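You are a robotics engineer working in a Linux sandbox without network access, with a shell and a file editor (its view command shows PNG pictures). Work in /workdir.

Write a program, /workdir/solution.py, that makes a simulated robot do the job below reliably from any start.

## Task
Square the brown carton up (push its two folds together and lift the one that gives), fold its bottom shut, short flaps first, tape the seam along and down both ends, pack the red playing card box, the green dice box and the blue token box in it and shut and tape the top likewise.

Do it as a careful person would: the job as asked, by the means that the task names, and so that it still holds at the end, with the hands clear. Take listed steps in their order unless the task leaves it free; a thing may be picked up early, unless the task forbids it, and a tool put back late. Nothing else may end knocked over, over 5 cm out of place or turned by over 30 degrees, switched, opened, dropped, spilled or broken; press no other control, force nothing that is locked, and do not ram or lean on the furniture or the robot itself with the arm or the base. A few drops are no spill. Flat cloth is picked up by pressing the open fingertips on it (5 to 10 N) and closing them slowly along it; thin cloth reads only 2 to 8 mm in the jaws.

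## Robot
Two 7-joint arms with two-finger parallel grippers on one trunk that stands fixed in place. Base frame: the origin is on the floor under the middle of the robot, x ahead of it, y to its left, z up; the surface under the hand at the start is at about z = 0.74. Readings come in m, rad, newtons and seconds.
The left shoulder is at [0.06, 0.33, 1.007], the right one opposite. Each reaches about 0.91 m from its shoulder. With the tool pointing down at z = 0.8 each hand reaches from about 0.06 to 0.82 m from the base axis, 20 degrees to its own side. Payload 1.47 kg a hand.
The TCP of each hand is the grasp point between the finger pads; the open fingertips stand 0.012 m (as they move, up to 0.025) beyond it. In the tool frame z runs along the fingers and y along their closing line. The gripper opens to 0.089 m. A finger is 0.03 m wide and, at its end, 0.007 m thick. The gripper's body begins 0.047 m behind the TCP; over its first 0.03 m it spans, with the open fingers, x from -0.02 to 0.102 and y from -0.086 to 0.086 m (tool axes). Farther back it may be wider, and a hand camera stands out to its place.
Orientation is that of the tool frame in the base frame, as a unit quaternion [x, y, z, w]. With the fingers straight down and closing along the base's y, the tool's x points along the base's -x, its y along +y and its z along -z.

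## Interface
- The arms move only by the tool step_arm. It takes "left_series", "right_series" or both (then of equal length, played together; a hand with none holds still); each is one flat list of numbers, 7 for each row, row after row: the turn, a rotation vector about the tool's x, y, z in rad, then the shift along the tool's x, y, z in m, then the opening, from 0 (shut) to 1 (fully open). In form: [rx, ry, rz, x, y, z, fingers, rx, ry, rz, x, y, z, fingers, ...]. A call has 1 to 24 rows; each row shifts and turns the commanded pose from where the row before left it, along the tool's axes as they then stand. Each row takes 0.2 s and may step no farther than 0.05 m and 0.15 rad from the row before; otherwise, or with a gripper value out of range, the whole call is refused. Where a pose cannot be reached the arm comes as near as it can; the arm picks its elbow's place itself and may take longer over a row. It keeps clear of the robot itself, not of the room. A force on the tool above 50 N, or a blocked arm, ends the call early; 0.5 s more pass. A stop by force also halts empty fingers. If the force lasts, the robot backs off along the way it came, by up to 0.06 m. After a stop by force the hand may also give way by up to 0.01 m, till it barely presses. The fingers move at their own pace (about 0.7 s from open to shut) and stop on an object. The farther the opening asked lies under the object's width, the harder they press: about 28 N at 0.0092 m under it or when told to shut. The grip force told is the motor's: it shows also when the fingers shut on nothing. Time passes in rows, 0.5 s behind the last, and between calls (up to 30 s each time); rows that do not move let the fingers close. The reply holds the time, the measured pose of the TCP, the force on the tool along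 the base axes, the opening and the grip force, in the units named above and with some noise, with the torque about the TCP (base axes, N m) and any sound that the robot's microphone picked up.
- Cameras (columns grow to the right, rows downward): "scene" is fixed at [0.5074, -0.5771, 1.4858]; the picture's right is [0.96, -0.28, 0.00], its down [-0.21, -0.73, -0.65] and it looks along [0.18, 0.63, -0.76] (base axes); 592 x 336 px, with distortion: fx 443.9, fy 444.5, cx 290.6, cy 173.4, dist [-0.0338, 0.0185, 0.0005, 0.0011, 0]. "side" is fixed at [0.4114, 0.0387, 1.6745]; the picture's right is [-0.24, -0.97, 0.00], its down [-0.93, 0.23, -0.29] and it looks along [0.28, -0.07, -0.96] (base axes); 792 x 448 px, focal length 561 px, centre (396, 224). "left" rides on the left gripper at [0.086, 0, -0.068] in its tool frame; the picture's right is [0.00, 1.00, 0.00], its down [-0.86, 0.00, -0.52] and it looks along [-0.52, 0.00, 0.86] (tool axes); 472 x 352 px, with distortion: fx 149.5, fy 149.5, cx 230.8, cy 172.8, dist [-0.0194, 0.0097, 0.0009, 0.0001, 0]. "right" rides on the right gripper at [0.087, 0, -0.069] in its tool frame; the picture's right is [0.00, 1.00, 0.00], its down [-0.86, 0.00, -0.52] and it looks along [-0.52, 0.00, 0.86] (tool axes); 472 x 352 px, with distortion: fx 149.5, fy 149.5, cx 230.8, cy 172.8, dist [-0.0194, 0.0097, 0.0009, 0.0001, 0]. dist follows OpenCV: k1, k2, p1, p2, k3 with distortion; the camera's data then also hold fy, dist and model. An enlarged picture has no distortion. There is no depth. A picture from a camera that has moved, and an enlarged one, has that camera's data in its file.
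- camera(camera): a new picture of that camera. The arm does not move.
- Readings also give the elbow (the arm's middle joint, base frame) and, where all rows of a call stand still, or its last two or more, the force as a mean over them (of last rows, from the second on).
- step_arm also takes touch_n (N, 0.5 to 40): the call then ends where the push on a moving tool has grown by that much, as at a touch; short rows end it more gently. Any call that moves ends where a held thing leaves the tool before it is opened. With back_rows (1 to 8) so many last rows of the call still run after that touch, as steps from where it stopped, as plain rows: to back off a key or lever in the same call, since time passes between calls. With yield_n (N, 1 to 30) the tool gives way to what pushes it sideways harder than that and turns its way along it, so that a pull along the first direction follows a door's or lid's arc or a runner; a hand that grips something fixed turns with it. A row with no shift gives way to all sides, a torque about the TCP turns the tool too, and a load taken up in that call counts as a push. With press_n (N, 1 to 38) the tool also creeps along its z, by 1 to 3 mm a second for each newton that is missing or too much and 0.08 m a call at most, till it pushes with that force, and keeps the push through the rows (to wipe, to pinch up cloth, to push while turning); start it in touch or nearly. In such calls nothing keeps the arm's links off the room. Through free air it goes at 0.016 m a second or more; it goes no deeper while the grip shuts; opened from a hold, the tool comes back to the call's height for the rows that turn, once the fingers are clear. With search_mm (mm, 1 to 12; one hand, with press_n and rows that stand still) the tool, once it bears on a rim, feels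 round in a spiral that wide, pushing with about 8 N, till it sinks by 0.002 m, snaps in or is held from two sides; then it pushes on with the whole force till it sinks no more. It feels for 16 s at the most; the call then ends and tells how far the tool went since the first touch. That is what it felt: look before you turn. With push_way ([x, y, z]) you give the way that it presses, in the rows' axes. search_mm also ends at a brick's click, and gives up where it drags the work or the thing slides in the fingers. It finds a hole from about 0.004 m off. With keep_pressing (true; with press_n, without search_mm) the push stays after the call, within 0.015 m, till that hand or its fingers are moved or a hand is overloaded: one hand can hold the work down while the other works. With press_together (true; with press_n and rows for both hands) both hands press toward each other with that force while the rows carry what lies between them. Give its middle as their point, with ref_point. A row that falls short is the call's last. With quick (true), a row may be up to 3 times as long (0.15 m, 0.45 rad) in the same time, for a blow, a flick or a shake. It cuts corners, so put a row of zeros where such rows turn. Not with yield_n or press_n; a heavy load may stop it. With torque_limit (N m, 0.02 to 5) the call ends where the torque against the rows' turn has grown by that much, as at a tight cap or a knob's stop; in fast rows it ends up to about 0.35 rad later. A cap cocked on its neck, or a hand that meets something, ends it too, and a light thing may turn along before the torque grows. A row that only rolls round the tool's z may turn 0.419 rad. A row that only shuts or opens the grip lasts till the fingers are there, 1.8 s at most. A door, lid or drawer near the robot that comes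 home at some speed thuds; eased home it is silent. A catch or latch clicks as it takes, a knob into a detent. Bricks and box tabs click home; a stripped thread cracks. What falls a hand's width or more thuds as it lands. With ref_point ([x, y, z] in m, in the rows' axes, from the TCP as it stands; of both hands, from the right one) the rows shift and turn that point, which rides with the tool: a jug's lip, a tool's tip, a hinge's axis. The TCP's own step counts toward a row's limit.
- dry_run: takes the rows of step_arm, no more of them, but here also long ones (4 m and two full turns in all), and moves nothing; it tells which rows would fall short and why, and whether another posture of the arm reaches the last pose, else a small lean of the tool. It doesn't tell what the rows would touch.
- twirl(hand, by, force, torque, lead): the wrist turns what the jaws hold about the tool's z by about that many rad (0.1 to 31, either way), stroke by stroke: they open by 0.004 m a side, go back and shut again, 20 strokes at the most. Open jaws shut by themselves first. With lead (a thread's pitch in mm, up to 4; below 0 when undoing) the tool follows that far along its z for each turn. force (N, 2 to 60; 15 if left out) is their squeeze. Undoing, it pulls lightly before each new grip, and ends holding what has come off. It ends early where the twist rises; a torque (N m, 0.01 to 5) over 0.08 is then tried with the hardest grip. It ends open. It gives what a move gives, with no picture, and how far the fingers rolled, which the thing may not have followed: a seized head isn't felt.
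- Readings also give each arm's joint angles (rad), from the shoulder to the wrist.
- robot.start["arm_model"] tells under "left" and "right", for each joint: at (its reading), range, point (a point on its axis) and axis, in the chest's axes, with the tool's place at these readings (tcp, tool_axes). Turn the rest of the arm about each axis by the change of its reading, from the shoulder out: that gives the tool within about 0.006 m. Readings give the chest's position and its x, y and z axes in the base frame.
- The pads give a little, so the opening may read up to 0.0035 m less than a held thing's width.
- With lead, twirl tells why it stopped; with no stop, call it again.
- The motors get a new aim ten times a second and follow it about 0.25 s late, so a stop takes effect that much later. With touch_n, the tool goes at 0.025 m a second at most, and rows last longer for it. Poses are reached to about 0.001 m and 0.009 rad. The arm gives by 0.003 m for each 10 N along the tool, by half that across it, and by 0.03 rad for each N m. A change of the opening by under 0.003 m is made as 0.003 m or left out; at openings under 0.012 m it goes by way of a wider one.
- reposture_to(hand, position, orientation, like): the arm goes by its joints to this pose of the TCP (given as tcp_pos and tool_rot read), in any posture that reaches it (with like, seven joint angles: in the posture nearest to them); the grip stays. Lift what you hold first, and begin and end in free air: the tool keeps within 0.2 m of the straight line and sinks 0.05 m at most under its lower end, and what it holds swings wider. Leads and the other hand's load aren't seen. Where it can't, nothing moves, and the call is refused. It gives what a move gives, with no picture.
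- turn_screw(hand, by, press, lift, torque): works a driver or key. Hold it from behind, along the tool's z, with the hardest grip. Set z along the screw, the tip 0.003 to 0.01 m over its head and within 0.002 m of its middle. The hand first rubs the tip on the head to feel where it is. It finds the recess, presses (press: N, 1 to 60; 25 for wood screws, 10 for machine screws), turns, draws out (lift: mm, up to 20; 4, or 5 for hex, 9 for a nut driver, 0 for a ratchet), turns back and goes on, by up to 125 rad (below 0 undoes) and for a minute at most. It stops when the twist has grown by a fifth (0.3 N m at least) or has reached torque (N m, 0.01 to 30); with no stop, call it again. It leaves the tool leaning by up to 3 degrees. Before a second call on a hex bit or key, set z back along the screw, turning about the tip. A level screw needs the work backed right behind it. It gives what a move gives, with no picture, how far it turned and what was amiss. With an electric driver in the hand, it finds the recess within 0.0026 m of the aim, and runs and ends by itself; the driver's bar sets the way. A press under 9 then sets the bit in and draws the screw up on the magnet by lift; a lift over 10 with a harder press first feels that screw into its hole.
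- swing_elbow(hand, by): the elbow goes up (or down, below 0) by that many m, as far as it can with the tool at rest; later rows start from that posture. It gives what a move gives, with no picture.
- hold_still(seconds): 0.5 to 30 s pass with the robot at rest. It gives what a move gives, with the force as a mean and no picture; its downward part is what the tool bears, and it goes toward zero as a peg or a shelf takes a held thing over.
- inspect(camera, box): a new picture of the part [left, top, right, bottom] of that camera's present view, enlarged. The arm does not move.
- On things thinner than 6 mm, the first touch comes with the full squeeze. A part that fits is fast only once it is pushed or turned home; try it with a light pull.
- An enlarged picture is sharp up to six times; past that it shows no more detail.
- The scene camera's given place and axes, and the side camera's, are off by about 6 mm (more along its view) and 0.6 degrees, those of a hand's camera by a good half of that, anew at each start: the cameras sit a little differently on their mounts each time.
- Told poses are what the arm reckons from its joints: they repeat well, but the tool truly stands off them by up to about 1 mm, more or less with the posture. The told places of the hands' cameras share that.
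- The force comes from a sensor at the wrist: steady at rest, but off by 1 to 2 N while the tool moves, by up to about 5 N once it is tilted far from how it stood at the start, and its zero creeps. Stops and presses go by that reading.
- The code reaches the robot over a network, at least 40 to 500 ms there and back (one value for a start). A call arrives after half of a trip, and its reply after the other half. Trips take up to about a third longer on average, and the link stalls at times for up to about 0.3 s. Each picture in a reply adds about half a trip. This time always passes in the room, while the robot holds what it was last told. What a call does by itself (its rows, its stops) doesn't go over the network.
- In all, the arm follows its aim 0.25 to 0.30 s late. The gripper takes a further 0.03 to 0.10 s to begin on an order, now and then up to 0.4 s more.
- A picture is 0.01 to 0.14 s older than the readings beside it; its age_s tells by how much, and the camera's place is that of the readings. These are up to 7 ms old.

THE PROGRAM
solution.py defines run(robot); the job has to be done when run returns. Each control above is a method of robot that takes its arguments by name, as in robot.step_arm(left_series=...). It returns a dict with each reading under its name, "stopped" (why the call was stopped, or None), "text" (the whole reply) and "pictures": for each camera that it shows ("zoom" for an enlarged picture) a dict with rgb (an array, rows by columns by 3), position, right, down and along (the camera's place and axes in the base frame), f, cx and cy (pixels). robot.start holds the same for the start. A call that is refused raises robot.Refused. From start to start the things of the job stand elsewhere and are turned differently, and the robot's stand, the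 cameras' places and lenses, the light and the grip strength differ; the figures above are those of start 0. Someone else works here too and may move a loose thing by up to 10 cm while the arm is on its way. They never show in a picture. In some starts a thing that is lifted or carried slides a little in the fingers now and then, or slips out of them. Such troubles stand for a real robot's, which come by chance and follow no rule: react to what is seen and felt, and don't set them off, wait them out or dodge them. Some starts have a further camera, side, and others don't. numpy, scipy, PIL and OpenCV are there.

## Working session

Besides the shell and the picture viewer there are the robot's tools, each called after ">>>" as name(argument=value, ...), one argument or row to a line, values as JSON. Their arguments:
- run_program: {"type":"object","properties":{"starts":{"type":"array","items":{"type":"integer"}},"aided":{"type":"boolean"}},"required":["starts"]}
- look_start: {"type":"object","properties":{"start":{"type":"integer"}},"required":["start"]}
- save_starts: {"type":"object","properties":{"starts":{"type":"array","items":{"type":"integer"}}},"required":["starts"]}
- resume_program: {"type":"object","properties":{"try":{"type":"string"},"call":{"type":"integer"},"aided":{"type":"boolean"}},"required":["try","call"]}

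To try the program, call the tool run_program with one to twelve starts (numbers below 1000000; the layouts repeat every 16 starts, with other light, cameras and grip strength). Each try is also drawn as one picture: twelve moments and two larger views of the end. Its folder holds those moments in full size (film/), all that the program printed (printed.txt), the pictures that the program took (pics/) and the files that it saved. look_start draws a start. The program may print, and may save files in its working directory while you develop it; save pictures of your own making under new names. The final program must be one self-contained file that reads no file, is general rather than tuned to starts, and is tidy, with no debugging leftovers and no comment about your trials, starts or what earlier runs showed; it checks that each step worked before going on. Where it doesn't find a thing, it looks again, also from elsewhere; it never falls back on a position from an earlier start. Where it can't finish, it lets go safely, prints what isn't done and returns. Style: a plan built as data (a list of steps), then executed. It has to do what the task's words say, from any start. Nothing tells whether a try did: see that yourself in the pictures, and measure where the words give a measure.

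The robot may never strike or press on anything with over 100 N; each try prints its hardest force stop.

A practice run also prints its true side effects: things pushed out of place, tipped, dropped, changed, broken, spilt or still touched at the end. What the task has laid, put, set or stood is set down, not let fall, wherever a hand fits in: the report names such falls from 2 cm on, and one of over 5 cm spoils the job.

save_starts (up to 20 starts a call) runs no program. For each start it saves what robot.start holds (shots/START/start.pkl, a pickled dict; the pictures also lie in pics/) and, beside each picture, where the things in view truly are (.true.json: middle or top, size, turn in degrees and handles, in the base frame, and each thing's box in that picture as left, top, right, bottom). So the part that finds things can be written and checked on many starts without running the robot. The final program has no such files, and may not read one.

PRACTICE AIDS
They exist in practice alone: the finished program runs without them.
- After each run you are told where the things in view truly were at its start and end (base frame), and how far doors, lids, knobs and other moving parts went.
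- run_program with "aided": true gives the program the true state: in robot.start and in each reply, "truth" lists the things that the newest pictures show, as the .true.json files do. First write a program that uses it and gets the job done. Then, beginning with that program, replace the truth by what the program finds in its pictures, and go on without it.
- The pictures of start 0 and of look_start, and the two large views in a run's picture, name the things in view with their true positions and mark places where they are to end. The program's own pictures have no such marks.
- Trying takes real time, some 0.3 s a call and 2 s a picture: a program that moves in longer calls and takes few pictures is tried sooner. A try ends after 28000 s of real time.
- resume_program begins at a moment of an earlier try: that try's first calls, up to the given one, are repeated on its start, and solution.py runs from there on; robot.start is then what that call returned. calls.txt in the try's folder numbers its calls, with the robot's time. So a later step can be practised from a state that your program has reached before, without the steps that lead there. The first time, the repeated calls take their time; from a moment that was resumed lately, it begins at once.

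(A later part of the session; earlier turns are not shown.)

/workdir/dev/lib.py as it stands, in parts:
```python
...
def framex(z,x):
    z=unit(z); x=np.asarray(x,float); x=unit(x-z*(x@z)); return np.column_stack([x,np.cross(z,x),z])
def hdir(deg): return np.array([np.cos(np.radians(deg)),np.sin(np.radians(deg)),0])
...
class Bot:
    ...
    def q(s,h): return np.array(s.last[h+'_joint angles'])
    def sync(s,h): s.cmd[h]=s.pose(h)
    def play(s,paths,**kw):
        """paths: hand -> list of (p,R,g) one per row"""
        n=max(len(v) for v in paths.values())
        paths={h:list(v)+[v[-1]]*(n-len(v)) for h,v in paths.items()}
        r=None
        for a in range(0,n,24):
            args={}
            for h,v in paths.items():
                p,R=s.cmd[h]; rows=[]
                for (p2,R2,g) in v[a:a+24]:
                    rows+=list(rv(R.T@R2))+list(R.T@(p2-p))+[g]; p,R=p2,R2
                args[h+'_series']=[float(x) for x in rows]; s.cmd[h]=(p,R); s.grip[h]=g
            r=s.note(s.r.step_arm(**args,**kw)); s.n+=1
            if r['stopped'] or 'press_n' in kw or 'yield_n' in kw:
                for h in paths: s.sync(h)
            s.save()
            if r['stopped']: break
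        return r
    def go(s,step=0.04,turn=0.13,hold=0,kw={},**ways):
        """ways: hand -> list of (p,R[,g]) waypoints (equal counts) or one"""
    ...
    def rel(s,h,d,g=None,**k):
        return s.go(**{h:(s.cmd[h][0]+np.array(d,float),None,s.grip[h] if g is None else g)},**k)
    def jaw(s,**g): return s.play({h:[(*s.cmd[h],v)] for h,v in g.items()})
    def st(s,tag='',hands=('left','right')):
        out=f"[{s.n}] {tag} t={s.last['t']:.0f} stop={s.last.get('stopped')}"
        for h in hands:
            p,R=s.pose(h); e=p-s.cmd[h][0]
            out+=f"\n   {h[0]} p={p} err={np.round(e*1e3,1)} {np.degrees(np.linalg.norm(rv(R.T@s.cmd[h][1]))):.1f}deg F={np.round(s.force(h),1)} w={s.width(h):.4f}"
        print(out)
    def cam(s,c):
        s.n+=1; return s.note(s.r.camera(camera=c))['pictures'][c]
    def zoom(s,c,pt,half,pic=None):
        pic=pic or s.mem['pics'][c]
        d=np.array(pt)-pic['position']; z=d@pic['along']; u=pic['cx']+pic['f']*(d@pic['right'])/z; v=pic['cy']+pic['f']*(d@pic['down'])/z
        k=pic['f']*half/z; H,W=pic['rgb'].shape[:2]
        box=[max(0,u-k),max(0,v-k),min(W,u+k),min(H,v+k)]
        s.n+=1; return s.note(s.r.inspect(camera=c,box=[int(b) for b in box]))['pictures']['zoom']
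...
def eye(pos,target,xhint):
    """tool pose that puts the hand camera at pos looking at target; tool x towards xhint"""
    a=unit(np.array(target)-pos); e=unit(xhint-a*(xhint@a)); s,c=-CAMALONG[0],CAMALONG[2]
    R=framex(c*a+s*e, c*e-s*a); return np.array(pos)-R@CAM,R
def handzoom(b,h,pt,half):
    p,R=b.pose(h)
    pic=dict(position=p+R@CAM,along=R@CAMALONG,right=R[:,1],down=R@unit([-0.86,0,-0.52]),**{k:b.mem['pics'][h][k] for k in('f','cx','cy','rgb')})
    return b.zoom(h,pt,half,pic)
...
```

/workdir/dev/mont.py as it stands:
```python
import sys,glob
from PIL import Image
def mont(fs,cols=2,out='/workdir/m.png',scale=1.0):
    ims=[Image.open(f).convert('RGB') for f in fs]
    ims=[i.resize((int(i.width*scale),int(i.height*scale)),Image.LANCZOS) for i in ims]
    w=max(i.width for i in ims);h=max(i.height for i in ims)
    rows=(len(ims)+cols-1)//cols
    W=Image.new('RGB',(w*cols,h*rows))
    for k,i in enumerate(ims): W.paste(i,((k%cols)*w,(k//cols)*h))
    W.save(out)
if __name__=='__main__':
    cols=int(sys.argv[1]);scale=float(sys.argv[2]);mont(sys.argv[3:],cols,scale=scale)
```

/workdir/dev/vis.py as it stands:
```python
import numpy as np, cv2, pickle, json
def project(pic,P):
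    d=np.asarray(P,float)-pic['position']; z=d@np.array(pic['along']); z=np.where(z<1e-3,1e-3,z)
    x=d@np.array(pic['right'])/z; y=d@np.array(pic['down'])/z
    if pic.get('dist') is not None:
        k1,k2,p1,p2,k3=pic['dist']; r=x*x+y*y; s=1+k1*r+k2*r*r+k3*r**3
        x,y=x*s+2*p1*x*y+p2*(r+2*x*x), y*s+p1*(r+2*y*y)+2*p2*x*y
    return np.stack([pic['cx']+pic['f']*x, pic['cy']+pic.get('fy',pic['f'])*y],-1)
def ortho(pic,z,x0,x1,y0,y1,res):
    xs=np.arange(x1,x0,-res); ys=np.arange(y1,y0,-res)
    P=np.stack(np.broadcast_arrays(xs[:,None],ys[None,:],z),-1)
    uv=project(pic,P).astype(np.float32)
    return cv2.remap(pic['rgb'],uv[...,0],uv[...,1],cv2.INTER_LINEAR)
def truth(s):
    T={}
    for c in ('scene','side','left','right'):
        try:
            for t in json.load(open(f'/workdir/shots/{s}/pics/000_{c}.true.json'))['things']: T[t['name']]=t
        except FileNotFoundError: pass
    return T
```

```bash
cd /workdir
cat > solution.py <<'E'
import sys,time; sys.path.insert(0,'/workdir/dev')
from lib import *
def run(robot):
    b=Bot(robot)
    T=b.truth['red tape gun']; print(T); g=hdir(T['yaw']); n=np.cross(Z,g); C=np.array(T['centre'])
    for pt,off,half in ((C+0.12*g,0.17*Z,0.035),(C+0.02*g,0.2*Z,0.12),(C-0.08*g,0.2*Z,0.06),(C+0.125*g,0.12*Z+0.14*n,0.04)):
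        p,R=eye(pt+off,pt,-g+0.01*n)
        b.go(right=(p,R,1),hold=1); b.st(hands=['right'])
        handzoom(b,'right',pt,half)
E
```

```text
(no output)
```

>>> run_program(
  starts=[4],
  aided=true,
)

```text
start 4: the program ran to its end; ended at 11 s after 8 calls; force stops 0; side effects: none; picture: runs/015_start4/film.png
truly, at the start (base frame, m): brown carton middle [0.502, -0.102, 0.742], turned -89.0 degrees; red playing card box middle [0.506, 0.102, 0.75], turned -150.0 degrees; brown carton inside top [0.462, -0.102, 0.813], turned -89.0 degrees; green dice box middle [0.649, 0.081, 0.758], turned -76.0 degrees; blue token box middle [0.764, 0.019, 0.756], turned -145.0 degrees; brown carton back bottom flap middle [0.422, -0.243, 0.751], turned to 0.0 degrees (shut 90.0, open 0.0); brown carton back wall middle [0.503, -0.242, 0.751], turned to 178.0 degrees (shut 90.0, open 0.0); brown carton right bottom flap middle [0.426, -0.273, 0.744], turned to -0.0 degrees (shut 90.0, open 0.0); brown carton right wall middle [0.504, -0.272, 0.744], turned to 2.0 degrees (shut 90.0, open 0.0); brown carton front bottom flap middle [0.42, -0.103, 0.742], turned to 0.0 degrees (shut 90.0, open 0.0); brown carton back top flap middle [0.585, -0.241, 0.751], turned to 0.0 degrees (shut 90.0, open 0.0); brown carton left bottom flap middle [0.424, -0.073, 0.748], turned to 0.0 degrees (shut 90.0, open 0.0); brown carton left wall middle [0.501, -0.072, 0.748], turned to 2.0 degrees (shut 90.0, open 0.0); brown carton front top flap middle [0.583, -0.101, 0.742], turned to 0.0 degrees (shut 90.0, open 0.0); brown carton left top flap middle [0.579, -0.071, 0.748], turned to 0.0 degrees (shut 90.0, open 0.0); red tape gun middle [0.535, -0.432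, 0.769], turned 11.0 degrees
truly, at the end (base frame, m): brown carton middle [0.502, -0.102, 0.742], turned -89.0 degrees; red playing card box middle [0.506, 0.102, 0.75], turned -150.0 degrees; brown carton inside top [0.462, -0.102, 0.813], turned -89.0 degrees; green dice box middle [0.649, 0.081, 0.758], turned -76.0 degrees; blue token box middle [0.764, 0.019, 0.756], turned -145.0 degrees; brown carton back top flap middle [0.585, -0.241, 0.751], turned to 0.0 degrees (shut 90.0, open 0.0); red tape gun middle [0.535, -0.432, 0.769], turned 11.0 degrees; leaflet middle [0.818, -0.299, 0.873], turned -88.0 degrees; brown carton right wall middle [0.504, -0.272, 0.744], turned to 2.0 degrees (shut 90.0, open 0.0); brown carton back wall middle [0.503, -0.242, 0.751], turned to 178.0 degrees (shut 90.0, open 0.0); brown carton right bottom flap middle [0.426, -0.273, 0.744], turned to -0.0 degrees (shut 90.0, open 0.0); brown carton front top flap middle [0.583, -0.101, 0.742], turned to 0.0 degrees (shut 90.0, open 0.0); brown carton back bottom flap middle [0.422, -0.243, 0.751], turned to 0.0 degrees (shut 90.0, open 0.0); brown carton left top flap middle [0.579, -0.071, 0.748], turned to 0.0 degrees (shut 90.0, open 0.0); brown carton left wall middle [0.501, -0.072, 0.748], turned to 2.0 degrees (shut 90.0, open 0.0); brown carton front bottom flap middle [0.42, -0.103, 0.742], turned to 0.0 degrees (shut 90.0, open 0.0)
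truly, parts that move: brown carton back bottom flap turns from 90 (shut) to 0 (open) degrees: 0 at the start, 0 to 0 on the way, 0 at the end; brown carton back wall turns from 90 (shut) to 0 (open) degrees: 178 at the start, 178 to 178 on the way, 178 at the end; brown carton right bottom flap turns from 90 (shut) to 0 (open) degrees: -0 at the start, -0 to -0 on the way, -0 at the end; brown carton right wall turns from 90 (shut) to 0 (open) degrees: 2 at the start, 2 to 2 on the way, 2 at the end; brown carton front bottom flap turns from 90 (shut) to 0 (open) degrees: 0 at the start, 0 to 0 on the way, 0 at the end; brown carton back top flap turns from 90 (shut) to 0 (open) degrees: 0 at the start, 0 to 0 on the way, 0 at the end; brown carton left bottom flap turns from 90 (shut) to 0 (open) degrees: 0 at the start, 0 to 0 on the way, 0 at the end; brown carton left wall turns from 90 (shut) to 0 (open) degrees: 2 at the start, 2 to 2 on the way, 2 at the end
{'name': 'red tape gun', 'centre': [0.535, -0.432, 0.769], 'size': [0.307, 0.125, 0.058], 'yaw': 11.0, 'tilt': 0, 'foot_top_z': [0.74, 0.798], 'handles': [[0.446, -0.466, 0.769]]}
[1]  t=3 stop=None
   r p=[ 0.6522 -0.3688  0.8715] err=[-38.4  33.4  35.2] 5.4deg F=[ 0.1 -0.5  0.4] w=0.0889
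[3]  t=5 stop=None
   r p=[ 0.5508 -0.3852  0.8925] err=[-41.6  36.   26.2] 5.2deg F=[ 0.2 -0.5  0.3] w=0.0889
[5]  t=7 stop=None
   r p=[ 0.4531 -0.4015  0.8838] err=[-41.1  38.8  17.5] 5.2deg F=[ 0.2 -0.3  0.4] w=0.0889
[7]  t=10 stop=None
   r p=[ 0.64   -0.3097  0.8584] err=[-43.6  30.4  36. ] 5.6deg F=[0.7 1.  0.3] w=0.0889
```

```bash
cd /workdir; cat > dev/gunmap.py <<'E'
import sys; sys.path.insert(0,'/workdir/dev')
from vis import *
from PIL import Image
def load(f):
    p=json.load(open(f[:-4]+'.json')); p={k:(np.array(v) if isinstance(v,list) else v) for k,v in p.items()}; p['rgb']=np.array(Image.open(f).convert('RGB')); return p
def plane(pic,O,ea,eb,a0,a1,b0,b1,res,grid=0.01):
    A=np.arange(a0,a1,res);B=np.arange(b1,b0,-res)
    P=O+A[None,:,None]*ea+B[:,None,None]*eb
    uv=project(pic,P).astype(np.float32); im=cv2.remap(pic['rgb'],uv[...,0],uv[...,1],cv2.INTER_CUBIC)
    im=(255*(im/255)**0.7).astype(np.uint8); ov=im.copy()
    for a in np.arange(np.ceil(a0/grid),a1/grid):
        x=int((a*grid-a0)/res); cv2.line(ov,(x,0),(x,9999),(255,255,0) if a%5==0 else (0,255,255),1)
        if a%5==0: cv2.putText(im,f'{a*grid:.2f}',(x+2,14),0,0.5,(255,255,255),1); cv2.putText(ov,f'{a*grid:.2f}',(x+2,14),0,0.5,(255,255,255),1)
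    for a in np.arange(np.ceil(b0/grid),b1/grid):
        y=int((b1-a*grid)/res); cv2.line(ov,(0,y),(9999,y),(255,255,0) if a%5==0 else (0,255,255),1)
        if a%5==0: cv2.putText(im,f'{a*grid:.2f}',(2,y-2),0,0.5,(255,255,255),1); cv2.putText(ov,f'{a*grid:.2f}',(2,y-2),0,0.5,(255,255,255),1)
    return cv2.addWeighted(im,0.75,ov,0.25,0)
E
python3 - <<'E'
import sys,glob; sys.path.insert(0,'dev')
from gunmap import *
fs=sorted(glob.glob('runs/015_start4/pics/*zoom.png')); P=[load(f) for f in fs]
g=np.array([np.cos(np.radians(11)),np.sin(np.radians(11)),0]); n=np.array([-g[1],g[0],0]); C=np.array([0.535,-0.432,0.798])
a=plane(P[1],C,g,n,-0.17,0.17,-0.08,0.08,0.00025)
b=plane(P[0],C,g,n,0.07,0.17,-0.05,0.05,0.0002)
c=plane(P[2],C-[0,0,0.014],g,n,-0.16,-0.02,-0.07,0.055,0.00025)
d=cv2.resize(P[3]['rgb'],None,fx=1.4,fy=1.4); d=(255*(d/255)**0.7).astype(np.uint8)
W=np.zeros((1150,1730,3),np.uint8); W[:a.shape[0],:a.shape[1]]=a
x=0
for i in (b,c,d): W[645:645+i.shape[0],x:x+i.shape[1]]=i; x+=i.shape[1]+3
cv2.imwrite('m.png',W[...,::-1])
E
```

```text
(no output)
```

View /workdir/m.png

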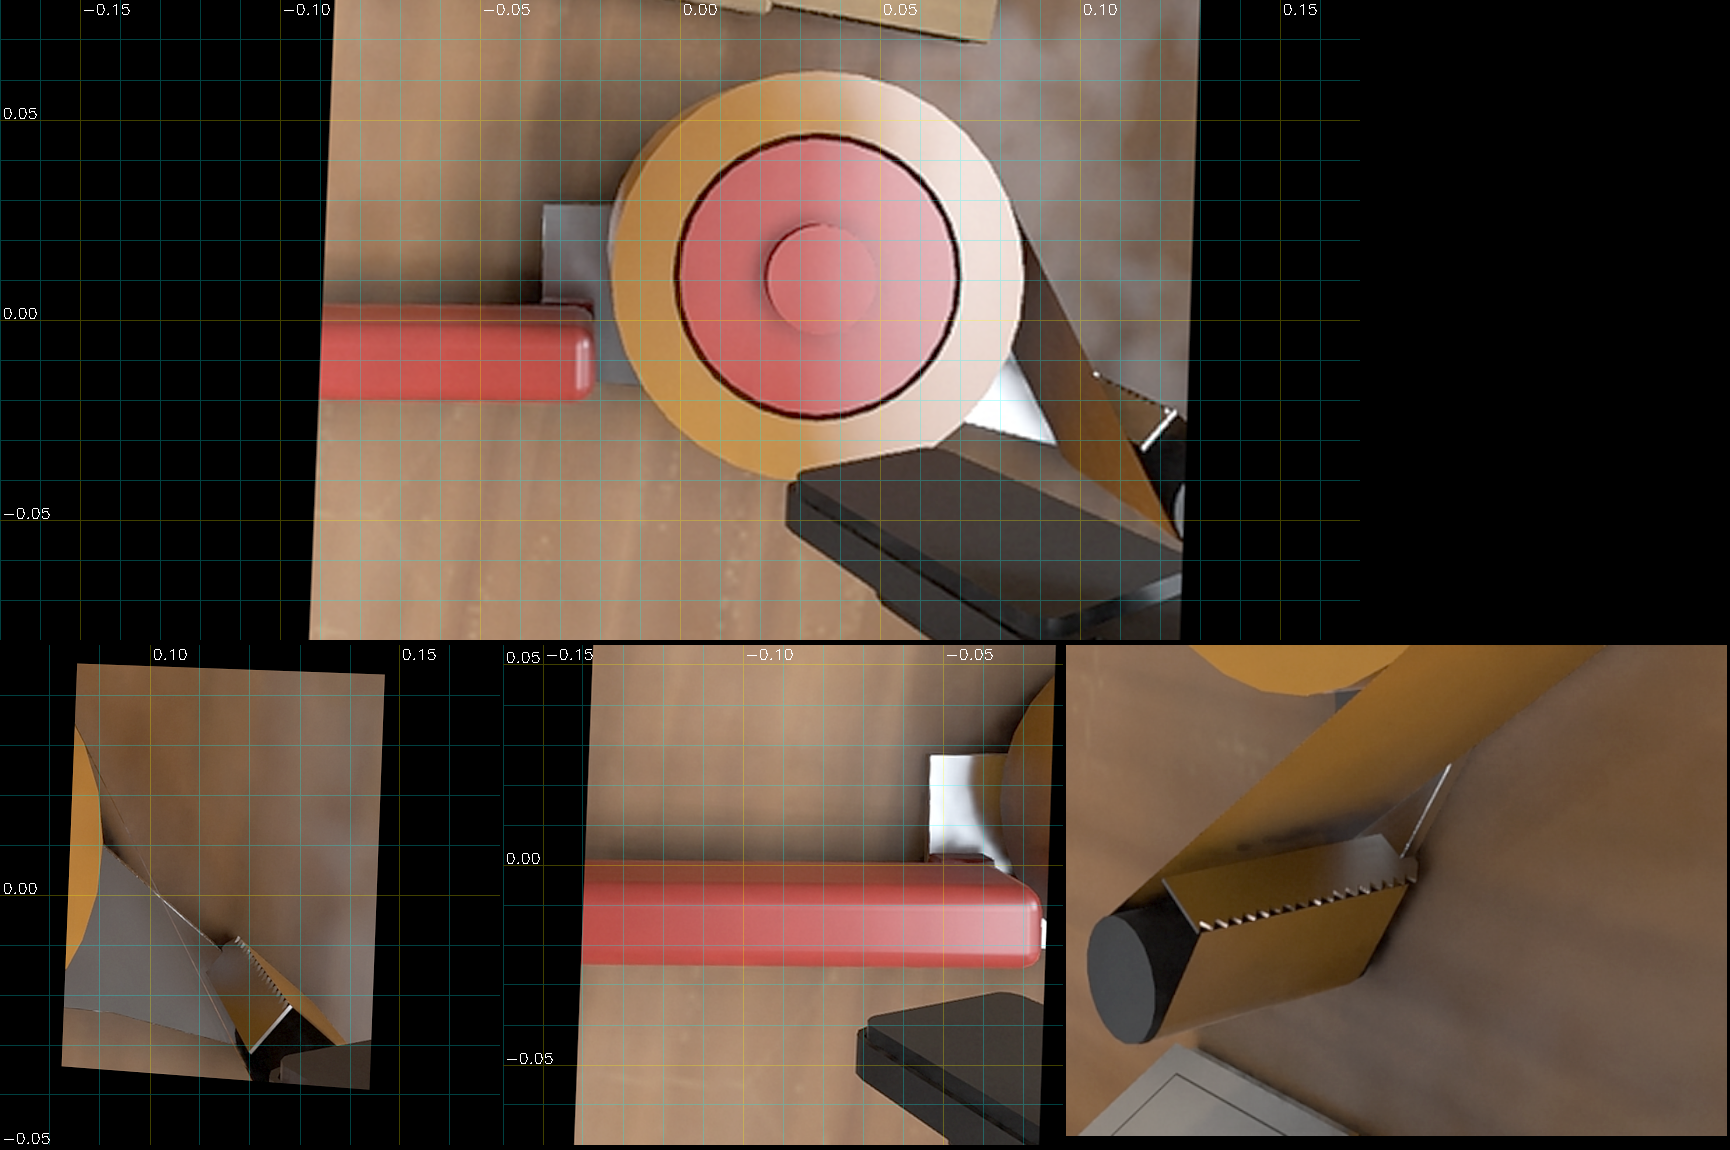

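```bash
cd /workdir; python3 - <<'E'
s=open('dev/lib.py').read()
s=s.replace("""            if r['stopped'] or 'press_n'""","""            extra=[l for l in r['text'].split('\\n') if not l.startswith(('t:','left_','right_','chest','left joints','right joints','stopped in'))]
            if extra: print('    TEXT',s.n,' | '.join(extra)[:300])
            if any('short' in l for l in extra):
                for h in paths: s.sync(h)
            if r['stopped'] or 'press_n'""")
open('dev/lib.py','w').write(s)
E
cat > solution.py <<'E'
import sys,time; sys.path.insert(0,'/workdir/dev')
from lib import *
def run(robot):
    b=Bot(robot)
    T=b.truth['red tape gun']; g=hdir(T['yaw']); n=np.cross(Z,g); C=np.array(T['centre'])
    for pt,off,half in ((C+0.13*g-0.035*n,0.19*Z,0.03),(C+0.135*g-0.035*n,0.19*Z,0.03),(C+0.035*g,0.24*Z,0.14),(C-0.09*g-0.016*n,0.2*Z,0.07),(C-0.05*g-0.016*n,0.1*Z+0.2*n,0.08)):
        p,R=eye(pt+off,pt,-g+0.01*n)
        b.go(right=(p,R,0),hold=1); b.st(hands=['right'])
        handzoom(b,'right',pt,half)
E
```

```text
(no output)
```

>>> run_program(
  starts=[4],
  aided=true,
)

```text
start 4: the program ran to its end; ended at 13 s after 10 calls; force stops 0; side effects: none; picture: runs/016_start4/film.png
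truly, at the start (base frame, m): brown carton middle [0.502, -0.102, 0.742], turned -89.0 degrees; red playing card box middle [0.506, 0.102, 0.75], turned -150.0 degrees; brown carton inside top [0.462, -0.102, 0.813], turned -89.0 degrees; green dice box middle [0.649, 0.081, 0.758], turned -76.0 degrees; blue token box middle [0.764, 0.019, 0.756], turned -145.0 degrees; brown carton back bottom flap middle [0.422, -0.243, 0.751], turned to 0.0 degrees (shut 90.0, open 0.0); brown carton back wall middle [0.503, -0.242, 0.751], turned to 178.0 degrees (shut 90.0, open 0.0); brown carton right bottom flap middle [0.426, -0.273, 0.744], turned to -0.0 degrees (shut 90.0, open 0.0); brown carton right wall middle [0.504, -0.272, 0.744], turned to 2.0 degrees (shut 90.0, open 0.0); brown carton front bottom flap middle [0.42, -0.103, 0.742], turned to 0.0 degrees (shut 90.0, open 0.0); brown carton back top flap middle [0.585, -0.241, 0.751], turned to 0.0 degrees (shut 90.0, open 0.0); brown carton left bottom flap middle [0.424, -0.073, 0.748], turned to 0.0 degrees (shut 90.0, open 0.0); brown carton left wall middle [0.501, -0.072, 0.748], turned to 2.0 degrees (shut 90.0, open 0.0); brown carton front top flap middle [0.583, -0.101, 0.742], turned to 0.0 degrees (shut 90.0, open 0.0); brown carton left top flap middle [0.579, -0.071, 0.748], turned to 0.0 degrees (shut 90.0, open 0.0); red tape gun middle [0.535, -0.432, 0.769], turned 11.0 degrees
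truly, at the end (base frame, m): brown carton middle [0.502, -0.102, 0.742], turned -89.0 degrees; red playing card box middle [0.506, 0.102, 0.75], turned -150.0 degrees; brown carton inside top [0.462, -0.102, 0.813], turned -89.0 degrees; green dice box middle [0.649, 0.081, 0.758], turned -76.0 degrees; blue token box middle [0.764, 0.019, 0.756], turned -145.0 degrees; brown carton right wall middle [0.504, -0.272, 0.744], turned to 2.0 degrees (shut 90.0, open 0.0); red tape gun middle [0.535, -0.432, 0.769], turned 11.0 degrees; brown carton back wall middle [0.503, -0.242, 0.751], turned to 178.0 degrees (shut 90.0, open 0.0); brown carton right bottom flap middle [0.426, -0.273, 0.744], turned to -0.0 degrees (shut 90.0, open 0.0); brown carton back top flap middle [0.585, -0.241, 0.751], turned to 0.0 degrees (shut 90.0, open 0.0); brown carton back bottom flap middle [0.422, -0.243, 0.751], turned to 0.0 degrees (shut 90.0, open 0.0); brown carton front top flap middle [0.583, -0.101, 0.742], turned to 0.0 degrees (shut 90.0, open 0.0); brown carton front bottom flap middle [0.42, -0.103, 0.742], turned to 0.0 degrees (shut 90.0, open 0.0); brown carton left wall middle [0.501, -0.072, 0.748], turned to 2.0 degrees (shut 90.0, open 0.0); brown carton left top flap middle [0.579, -0.071, 0.748], turned to 0.0 degrees (shut 90.0, open 0.0); brown carton left bottom flap middle [0.424, -0.073, 0.748], turned to 0.0 degrees (shut 90.0, open 0.0)
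truly, parts that move: brown carton back bottom flap turns from 90 (shut) to 0 (open) degrees: 0 at the start, 0 to 0 on the way, 0 at the end; brown carton back wall turns from 90 (shut) to 0 (open) degrees: 178 at the start, 178 to 178 on the way, 178 at the end; brown carton right bottom flap turns from 90 (shut) to 0 (open) degrees: -0 at the start, -0 to -0 on the way, -0 at the end; brown carton right wall turns from 90 (shut) to 0 (open) degrees: 2 at the start, 2 to 2 on the way, 2 at the end; brown carton front bottom flap turns from 90 (shut) to 0 (open) degrees: 0 at the start, 0 to 0 on the way, 0 at the end; brown carton back top flap turns from 90 (shut) to 0 (open) degrees: 0 at the start, 0 to 0 on the way, 0 at the end; brown carton left bottom flap turns from 90 (shut) to 0 (open) degrees: 0 at the start, 0 to 0 on the way, 0 at the end; brown carton left wall turns from 90 (shut) to 0 (open) degrees: 2 at the start, 2 to 2 on the way, 2 at the end
    TEXT 1 right hand out of reach, approached as far as the arm can: row 8 (row 8: joint 7 at its end (1 is at the shoulder); short by 0.006 m and 0.017 rad)
[1]  t=3 stop=None
   r p=[ 0.6528 -0.383   0.8989] err=[0. 0. 0.] 0.0deg F=[ 0.2 -0.3  0.1] w=0.0000
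    TEXT 3 right hand out of reach, approached as far as the arm can: row 1 (row 1: joint 7 at its end (1 is at the shoulder); short by 0.028 m and 0.035 rad)
[3]  t=4 stop=None
   r p=[ 0.6536 -0.3845  0.8985] err=[0. 0. 0.] 0.0deg F=[ 0.4 -0.2  0. ] w=0.0000
[5]  t=7 stop=None
   r p=[ 0.6069 -0.4175  0.9062] err=[-0.2  0.9 -0.1] 0.3deg F=[ 0.7 -0.3  0.6] w=0.0000
[7]  t=9 stop=None
   r p=[ 0.4874 -0.4572  0.8664] err=[-0.1  0.7  0.1] 0.2deg F=[ 0.5 -0.2  0.3] w=0.0000
[9]  t=12 stop=None
   r p=[ 0.5057 -0.3436  0.8232] err=[-0.4  0.2 -0. ] 0.1deg F=[0.8 0.8 0.6] w=0.0000
```

```bash
cd /workdir; python3 - <<'E'
import sys,glob; sys.path.insert(0,'dev')
from gunmap import *
fs=sorted(glob.glob('runs/016_start4/pics/*zoom.png')); P=[load(f) for f in fs]
g=np.array([np.cos(np.radians(11)),np.sin(np.radians(11)),0]); n=np.array([-g[1],g[0],0]); C=np.array([0.535,-0.432,0.796])
a=plane(P[2],C,g,n,-0.12,0.17,-0.08,0.08,0.0003)
b=plane(P[1],C,g,n,0.1,0.17,-0.075,-0.005,0.00013)
c=plane(P[3],C-[0,0,0.012],g,n,-0.17,-0.01,-0.05,0.04,0.00025)
d=plane(P[4],C*[1,1,0]+[0,0,0.74]-0.005*n,g,np.array([0,0,1]),-0.17,0.03,-0.01,0.08,0.00025)
W=np.zeros((910,1530,3),np.uint8)
for y,L in ((0,(a,b)),(545,(c,d))):
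  x=0
  for i in L: W[y:y+i.shape[0],x:x+i.shape[1]]=i; x+=i.shape[1]+3
cv2.imwrite('m.png',W[...,::-1])
E
```

```text
(no output)
```

View /workdir/m.png

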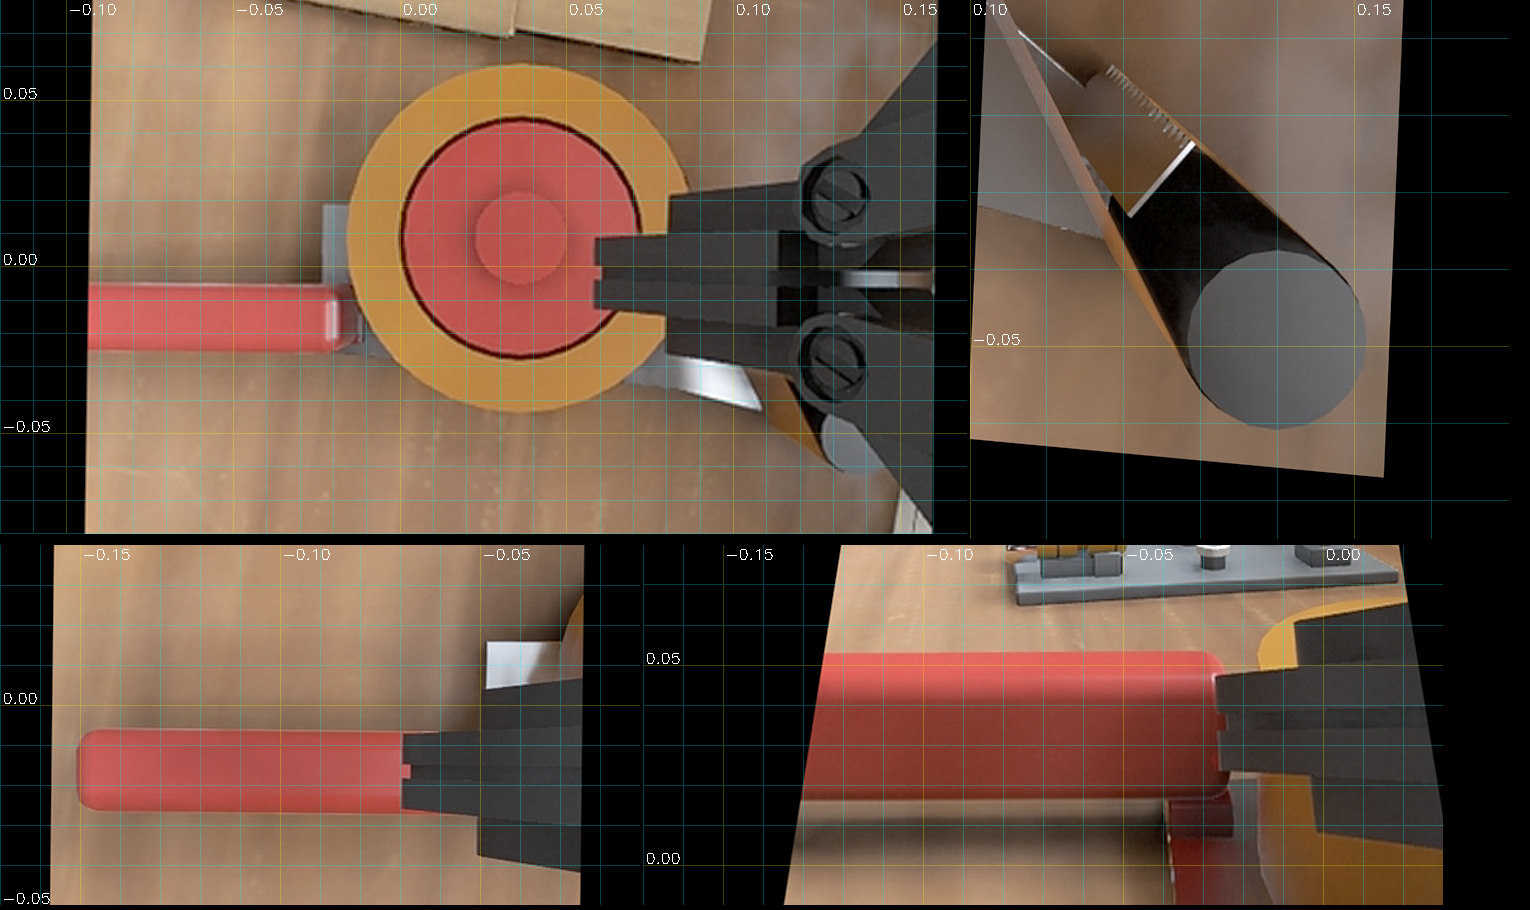

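```bash
cd /workdir
cat >> dev/lib.py <<'E'
GRIP=np.array([-0.058,-0.016,0.0025]); ROLLER=np.array([0.1415,-0.0505,0])
def gun_tool(roller,d,lean):
    """tool pose for roller centre, travel direction d, lean (deg, handle towards d)"""
    g=-(Z*np.cos(np.radians(lean))+d*np.sin(np.radians(lean))); z=np.cross(d,Z); w=-z; n=np.cross(w,g)
    G=np.column_stack([g,n,w]); return np.array(roller)+G@(GRIP-ROLLER), framex(z,-g)
def pick_gun(b):
    T=b.truth['red tape gun']; g=hdir(T['yaw']); n=np.cross(Z,g); C=np.array(T['centre']); b.mem['gun']=(C,g)
    p=C+GRIP[0]*g+GRIP[1]*n+GRIP[2]*Z; R=framex(-Z,-g)
    b.go(right=(p+0.1*Z,R,0.6)); b.sync('right'); b.go(right=(p,R,0.6),step=0.02); b.jaw(right=0)
    b.rel('right',0.02*Z,step=0.01); b.rel('right',0.23*Z); b.st('picked',['right']); print(b.truth['red tape gun'], b.last['right_torque'],b.last['right_grasp_force'])
E
cat > solution.py <<'E'
import sys,time; sys.path.insert(0,'/workdir/dev')
from lib import *
def run(robot):
    b=Bot(robot)
    b.go(left=([0.4,0.35,1.1],None))
    pick_gun(b)
    d=-X; S=np.array([0.64,-0.41,0.752])
    b.go(right=gun_tool(S+0.1*Z,d,20),hold=2); b.st('over',['right']); print(b.truth['red tape gun'], b.last['right_torque'], b.q('right'))
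    b.sync('right')
    b.go(right=gun_tool(S+0.015*Z,d,20))
    b.go(right=gun_tool(S-0.02*Z,d,20),step=0.003,kw=dict(touch_n=3)); b.st('touch',['right']); print(b.cmd['right'][0]-gun_tool(S,d,20)[0])
    b.zoom('scene',S,0.06)
    b.rel('right',-0.008*Z,step=0.004,hold=2); b.st('press',['right'])
    for i in range(3): b.rel('right',0.04*d,step=0.008); b.st('roll',['right']); print(b.last['right_torque'])
    b.zoom('scene',S+0.06*d,0.1)
    b.rel('right',0.04*Z,step=0.008); b.st('lift',['right'])
    b.zoom('scene',S+0.06*d,0.1)
    b.cam('scene')
E
```

```text
(no output)
```

>>> run_program(
  starts=[4],
  aided=true,
)

```text
start 4: the program ran to its end; ended at 31 s after 18 calls; force stops 0; side effects: prize tape gun is still touched; picture: runs/017_start4/film.png
truly, at the start (base frame, m): brown carton middle [0.502, -0.102, 0.742], turned -89.0 degrees; red playing card box middle [0.506, 0.102, 0.75], turned -150.0 degrees; brown carton inside top [0.462, -0.102, 0.813], turned -89.0 degrees; green dice box middle [0.649, 0.081, 0.758], turned -76.0 degrees; blue token box middle [0.764, 0.019, 0.756], turned -145.0 degrees; brown carton back bottom flap middle [0.422, -0.243, 0.751], turned to 0.0 degrees (shut 90.0, open 0.0); brown carton back wall middle [0.503, -0.242, 0.751], turned to 178.0 degrees (shut 90.0, open 0.0); brown carton right bottom flap middle [0.426, -0.273, 0.744], turned to -0.0 degrees (shut 90.0, open 0.0); brown carton right wall middle [0.504, -0.272, 0.744], turned to 2.0 degrees (shut 90.0, open 0.0); brown carton front bottom flap middle [0.42, -0.103, 0.742], turned to 0.0 degrees (shut 90.0, open 0.0); brown carton back top flap middle [0.585, -0.241, 0.751], turned to 0.0 degrees (shut 90.0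, open 0.0); brown carton left bottom flap middle [0.424, -0.073, 0.748], turned to 0.0 degrees (shut 90.0, open 0.0); brown carton left wall middle [0.501, -0.072, 0.748], turned to 2.0 degrees (shut 90.0, open 0.0); brown carton front top flap middle [0.583, -0.101, 0.742], turned to 0.0 degrees (shut 90.0, open 0.0); brown carton left top flap middle [0.579, -0.071, 0.748], turned to 0.0 degrees (shut 90.0, open 0.0); red tape gun middle [0.535, -0.432, 0.769], turned 11.0 degrees
truly, at the end (base frame, m): brown carton middle [0.502, -0.102, 0.742], turned -89.0 degrees; red playing card box middle [0.506, 0.102, 0.75], turned -150.0 degrees; brown carton inside top [0.462, -0.102, 0.813], turned -89.0 degrees; green dice box middle [0.649, 0.081, 0.758], turned -76.0 degrees; blue token box middle [0.764, 0.019, 0.756], turned -145.0 degrees; red tape gun middle [0.52, -0.409, 0.934], turned 0.0 degrees; brown carton right wall middle [0.504, -0.272, 0.744], turned to 2.0 degrees (shut 90.0, open 0.0); brown carton right bottom flap middle [0.426, -0.273, 0.744], turned to -0.0 degrees (shut 90.0, open 0.0); brown carton back wall middle [0.503, -0.242, 0.751], turned to 178.0 degrees (shut 90.0, open 0.0); brown carton back bottom flap middle [0.422, -0.243, 0.751], turned to 0.0 degrees (shut 90.0, open 0.0); brown carton back top flap middle [0.585, -0.241, 0.751], turned to 0.0 degrees (shut 90.0, open 0.0); valve spool middle [0.498, -0.665, 0.764], turned -89.0 degrees; white washer middle [0.58, -0.664, 0.758], turned 91.0 degrees; faucet lever middle [0.645, -0.663, 0.771], turned -89.0 degrees; valve spool middle [0.499, -0.717, 0.764], turned -89.0 degrees; leaflet middle [0.818, -0.299, 0.873], turned -88.0 degrees
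truly, parts that move: brown carton back bottom flap turns from 90 (shut) to 0 (open) degrees: 0 at the start, 0 to 0 on the way, 0 at the end; brown carton back wall turns from 90 (shut) to 0 (open) degrees: 178 at the start, 178 to 178 on the way, 178 at the end; brown carton right bottom flap turns from 90 (shut) to 0 (open) degrees: -0 at the start, -0 to -0 on the way, -0 at the end; brown carton right wall turns from 90 (shut) to 0 (open) degrees: 2 at the start, 2 to 2 on the way, 2 at the end; brown carton front bottom flap turns from 90 (shut) to 0 (open) degrees: 0 at the start, 0 to 0 on the way, 0 at the end; brown carton back top flap turns from 90 (shut) to 0 (open) degrees: 0 at the start, 0 to 0 on the way, 0 at the end; brown carton left bottom flap turns from 90 (shut) to 0 (open) degrees: 0 at the start, 0 to 0 on the way, 0 at the end; brown carton left wall turns from 90 (shut) to 0 (open) degrees: 2 at the start, 2 to 2 on the way, 2 at the end
[6] picked t=11 stop=None
   r p=[ 0.4807 -0.4583  1.0211] err=[-0.4  0.5 -0.4] 0.6deg F=[ 0.4  0.1 -4.3] w=0.0218
{'name': 'red tape gun', 'centre': [0.534, -0.431, 1.017], 'size': [0.307, 0.125, 0.058], 'yaw': 11.0, 'tilt': 1, 'foot_top_z': [0.986, 1.048], 'handles': [[0.446, -0.465, 1.018]]} [-0.16, 0.37, 0.0] 28.1
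[7] over t=16 stop=None
   r p=[ 0.6041 -0.4127  1.0511] err=[-0.1 -0.2 -0.2] 0.5deg F=[-0.2 -2.2 -4.3] w=0.0218
{'name': 'red tape gun', 'centre': [0.641, -0.41, 1.003], 'size': [0.307, 0.125, 0.058], 'yaw': 0.0, 'tilt': 90, 'foot_top_z': [0.837, 1.168], 'handles': [[0.592, -0.41, 1.084]]} [0.02, 0.2, -0.07] [ 1.833 -1.295 -1.752  1.372  0.305  1.548 -2.04 ]
[9] touch t=20 stop=stopped in row 8 (right hand): the force on the tool changed by as much as was asked; the commanded pose now lies on the row's line, as far along as the tool got
   r p=[ 0.6045 -0.4119  0.9512] err=[0. 0. 0.] 0.0deg F=[ 0.  -2.2 -3.1] w=0.0218
[ 0.0003  0.0006 -0.0001]
[11] press t=22 stop=None
   r p=[ 0.6046 -0.4121  0.9508] err=[ 0.1 -0.2  7.6] 0.7deg F=[-1.6 -2.4  8.7] w=0.0218
[12] roll t=24 stop=None
   r p=[ 0.5651 -0.4125  0.9495] err=[ 0.6 -0.6  6.3] 1.6deg F=[ 1.4 -1.6  7.1] w=0.0218
[-0.06, -0.56, -0.03]
[13] roll t=26 stop=None
   r p=[ 0.5256 -0.4123  0.9494] err=[ 1.1 -0.4  6.2] 1.8deg F=[ 0.9 -2.4  8.5] w=0.0218
[-0.01, -0.53, -0.09]
[14] roll t=28 stop=None
   r p=[ 0.486  -0.4121  0.9493] err=[ 1.5 -0.2  6.1] 1.8deg F=[ 1.4 -2.6  9.1] w=0.0218
[-0.21, -0.68, -0.02]
[16] lift t=30 stop=None
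   r p=[ 0.4846 -0.4118  0.9833] err=[0.1 0.1 0.1] 0.2deg F=[-0.2 -2.3 -4.6] w=0.0218
```

```bash
cd /workdir; python3 dev/mont.py 2 1.2 $(ls runs/017_start4/pics/*.png | tail -n +5)
```

```text
(no output)
```

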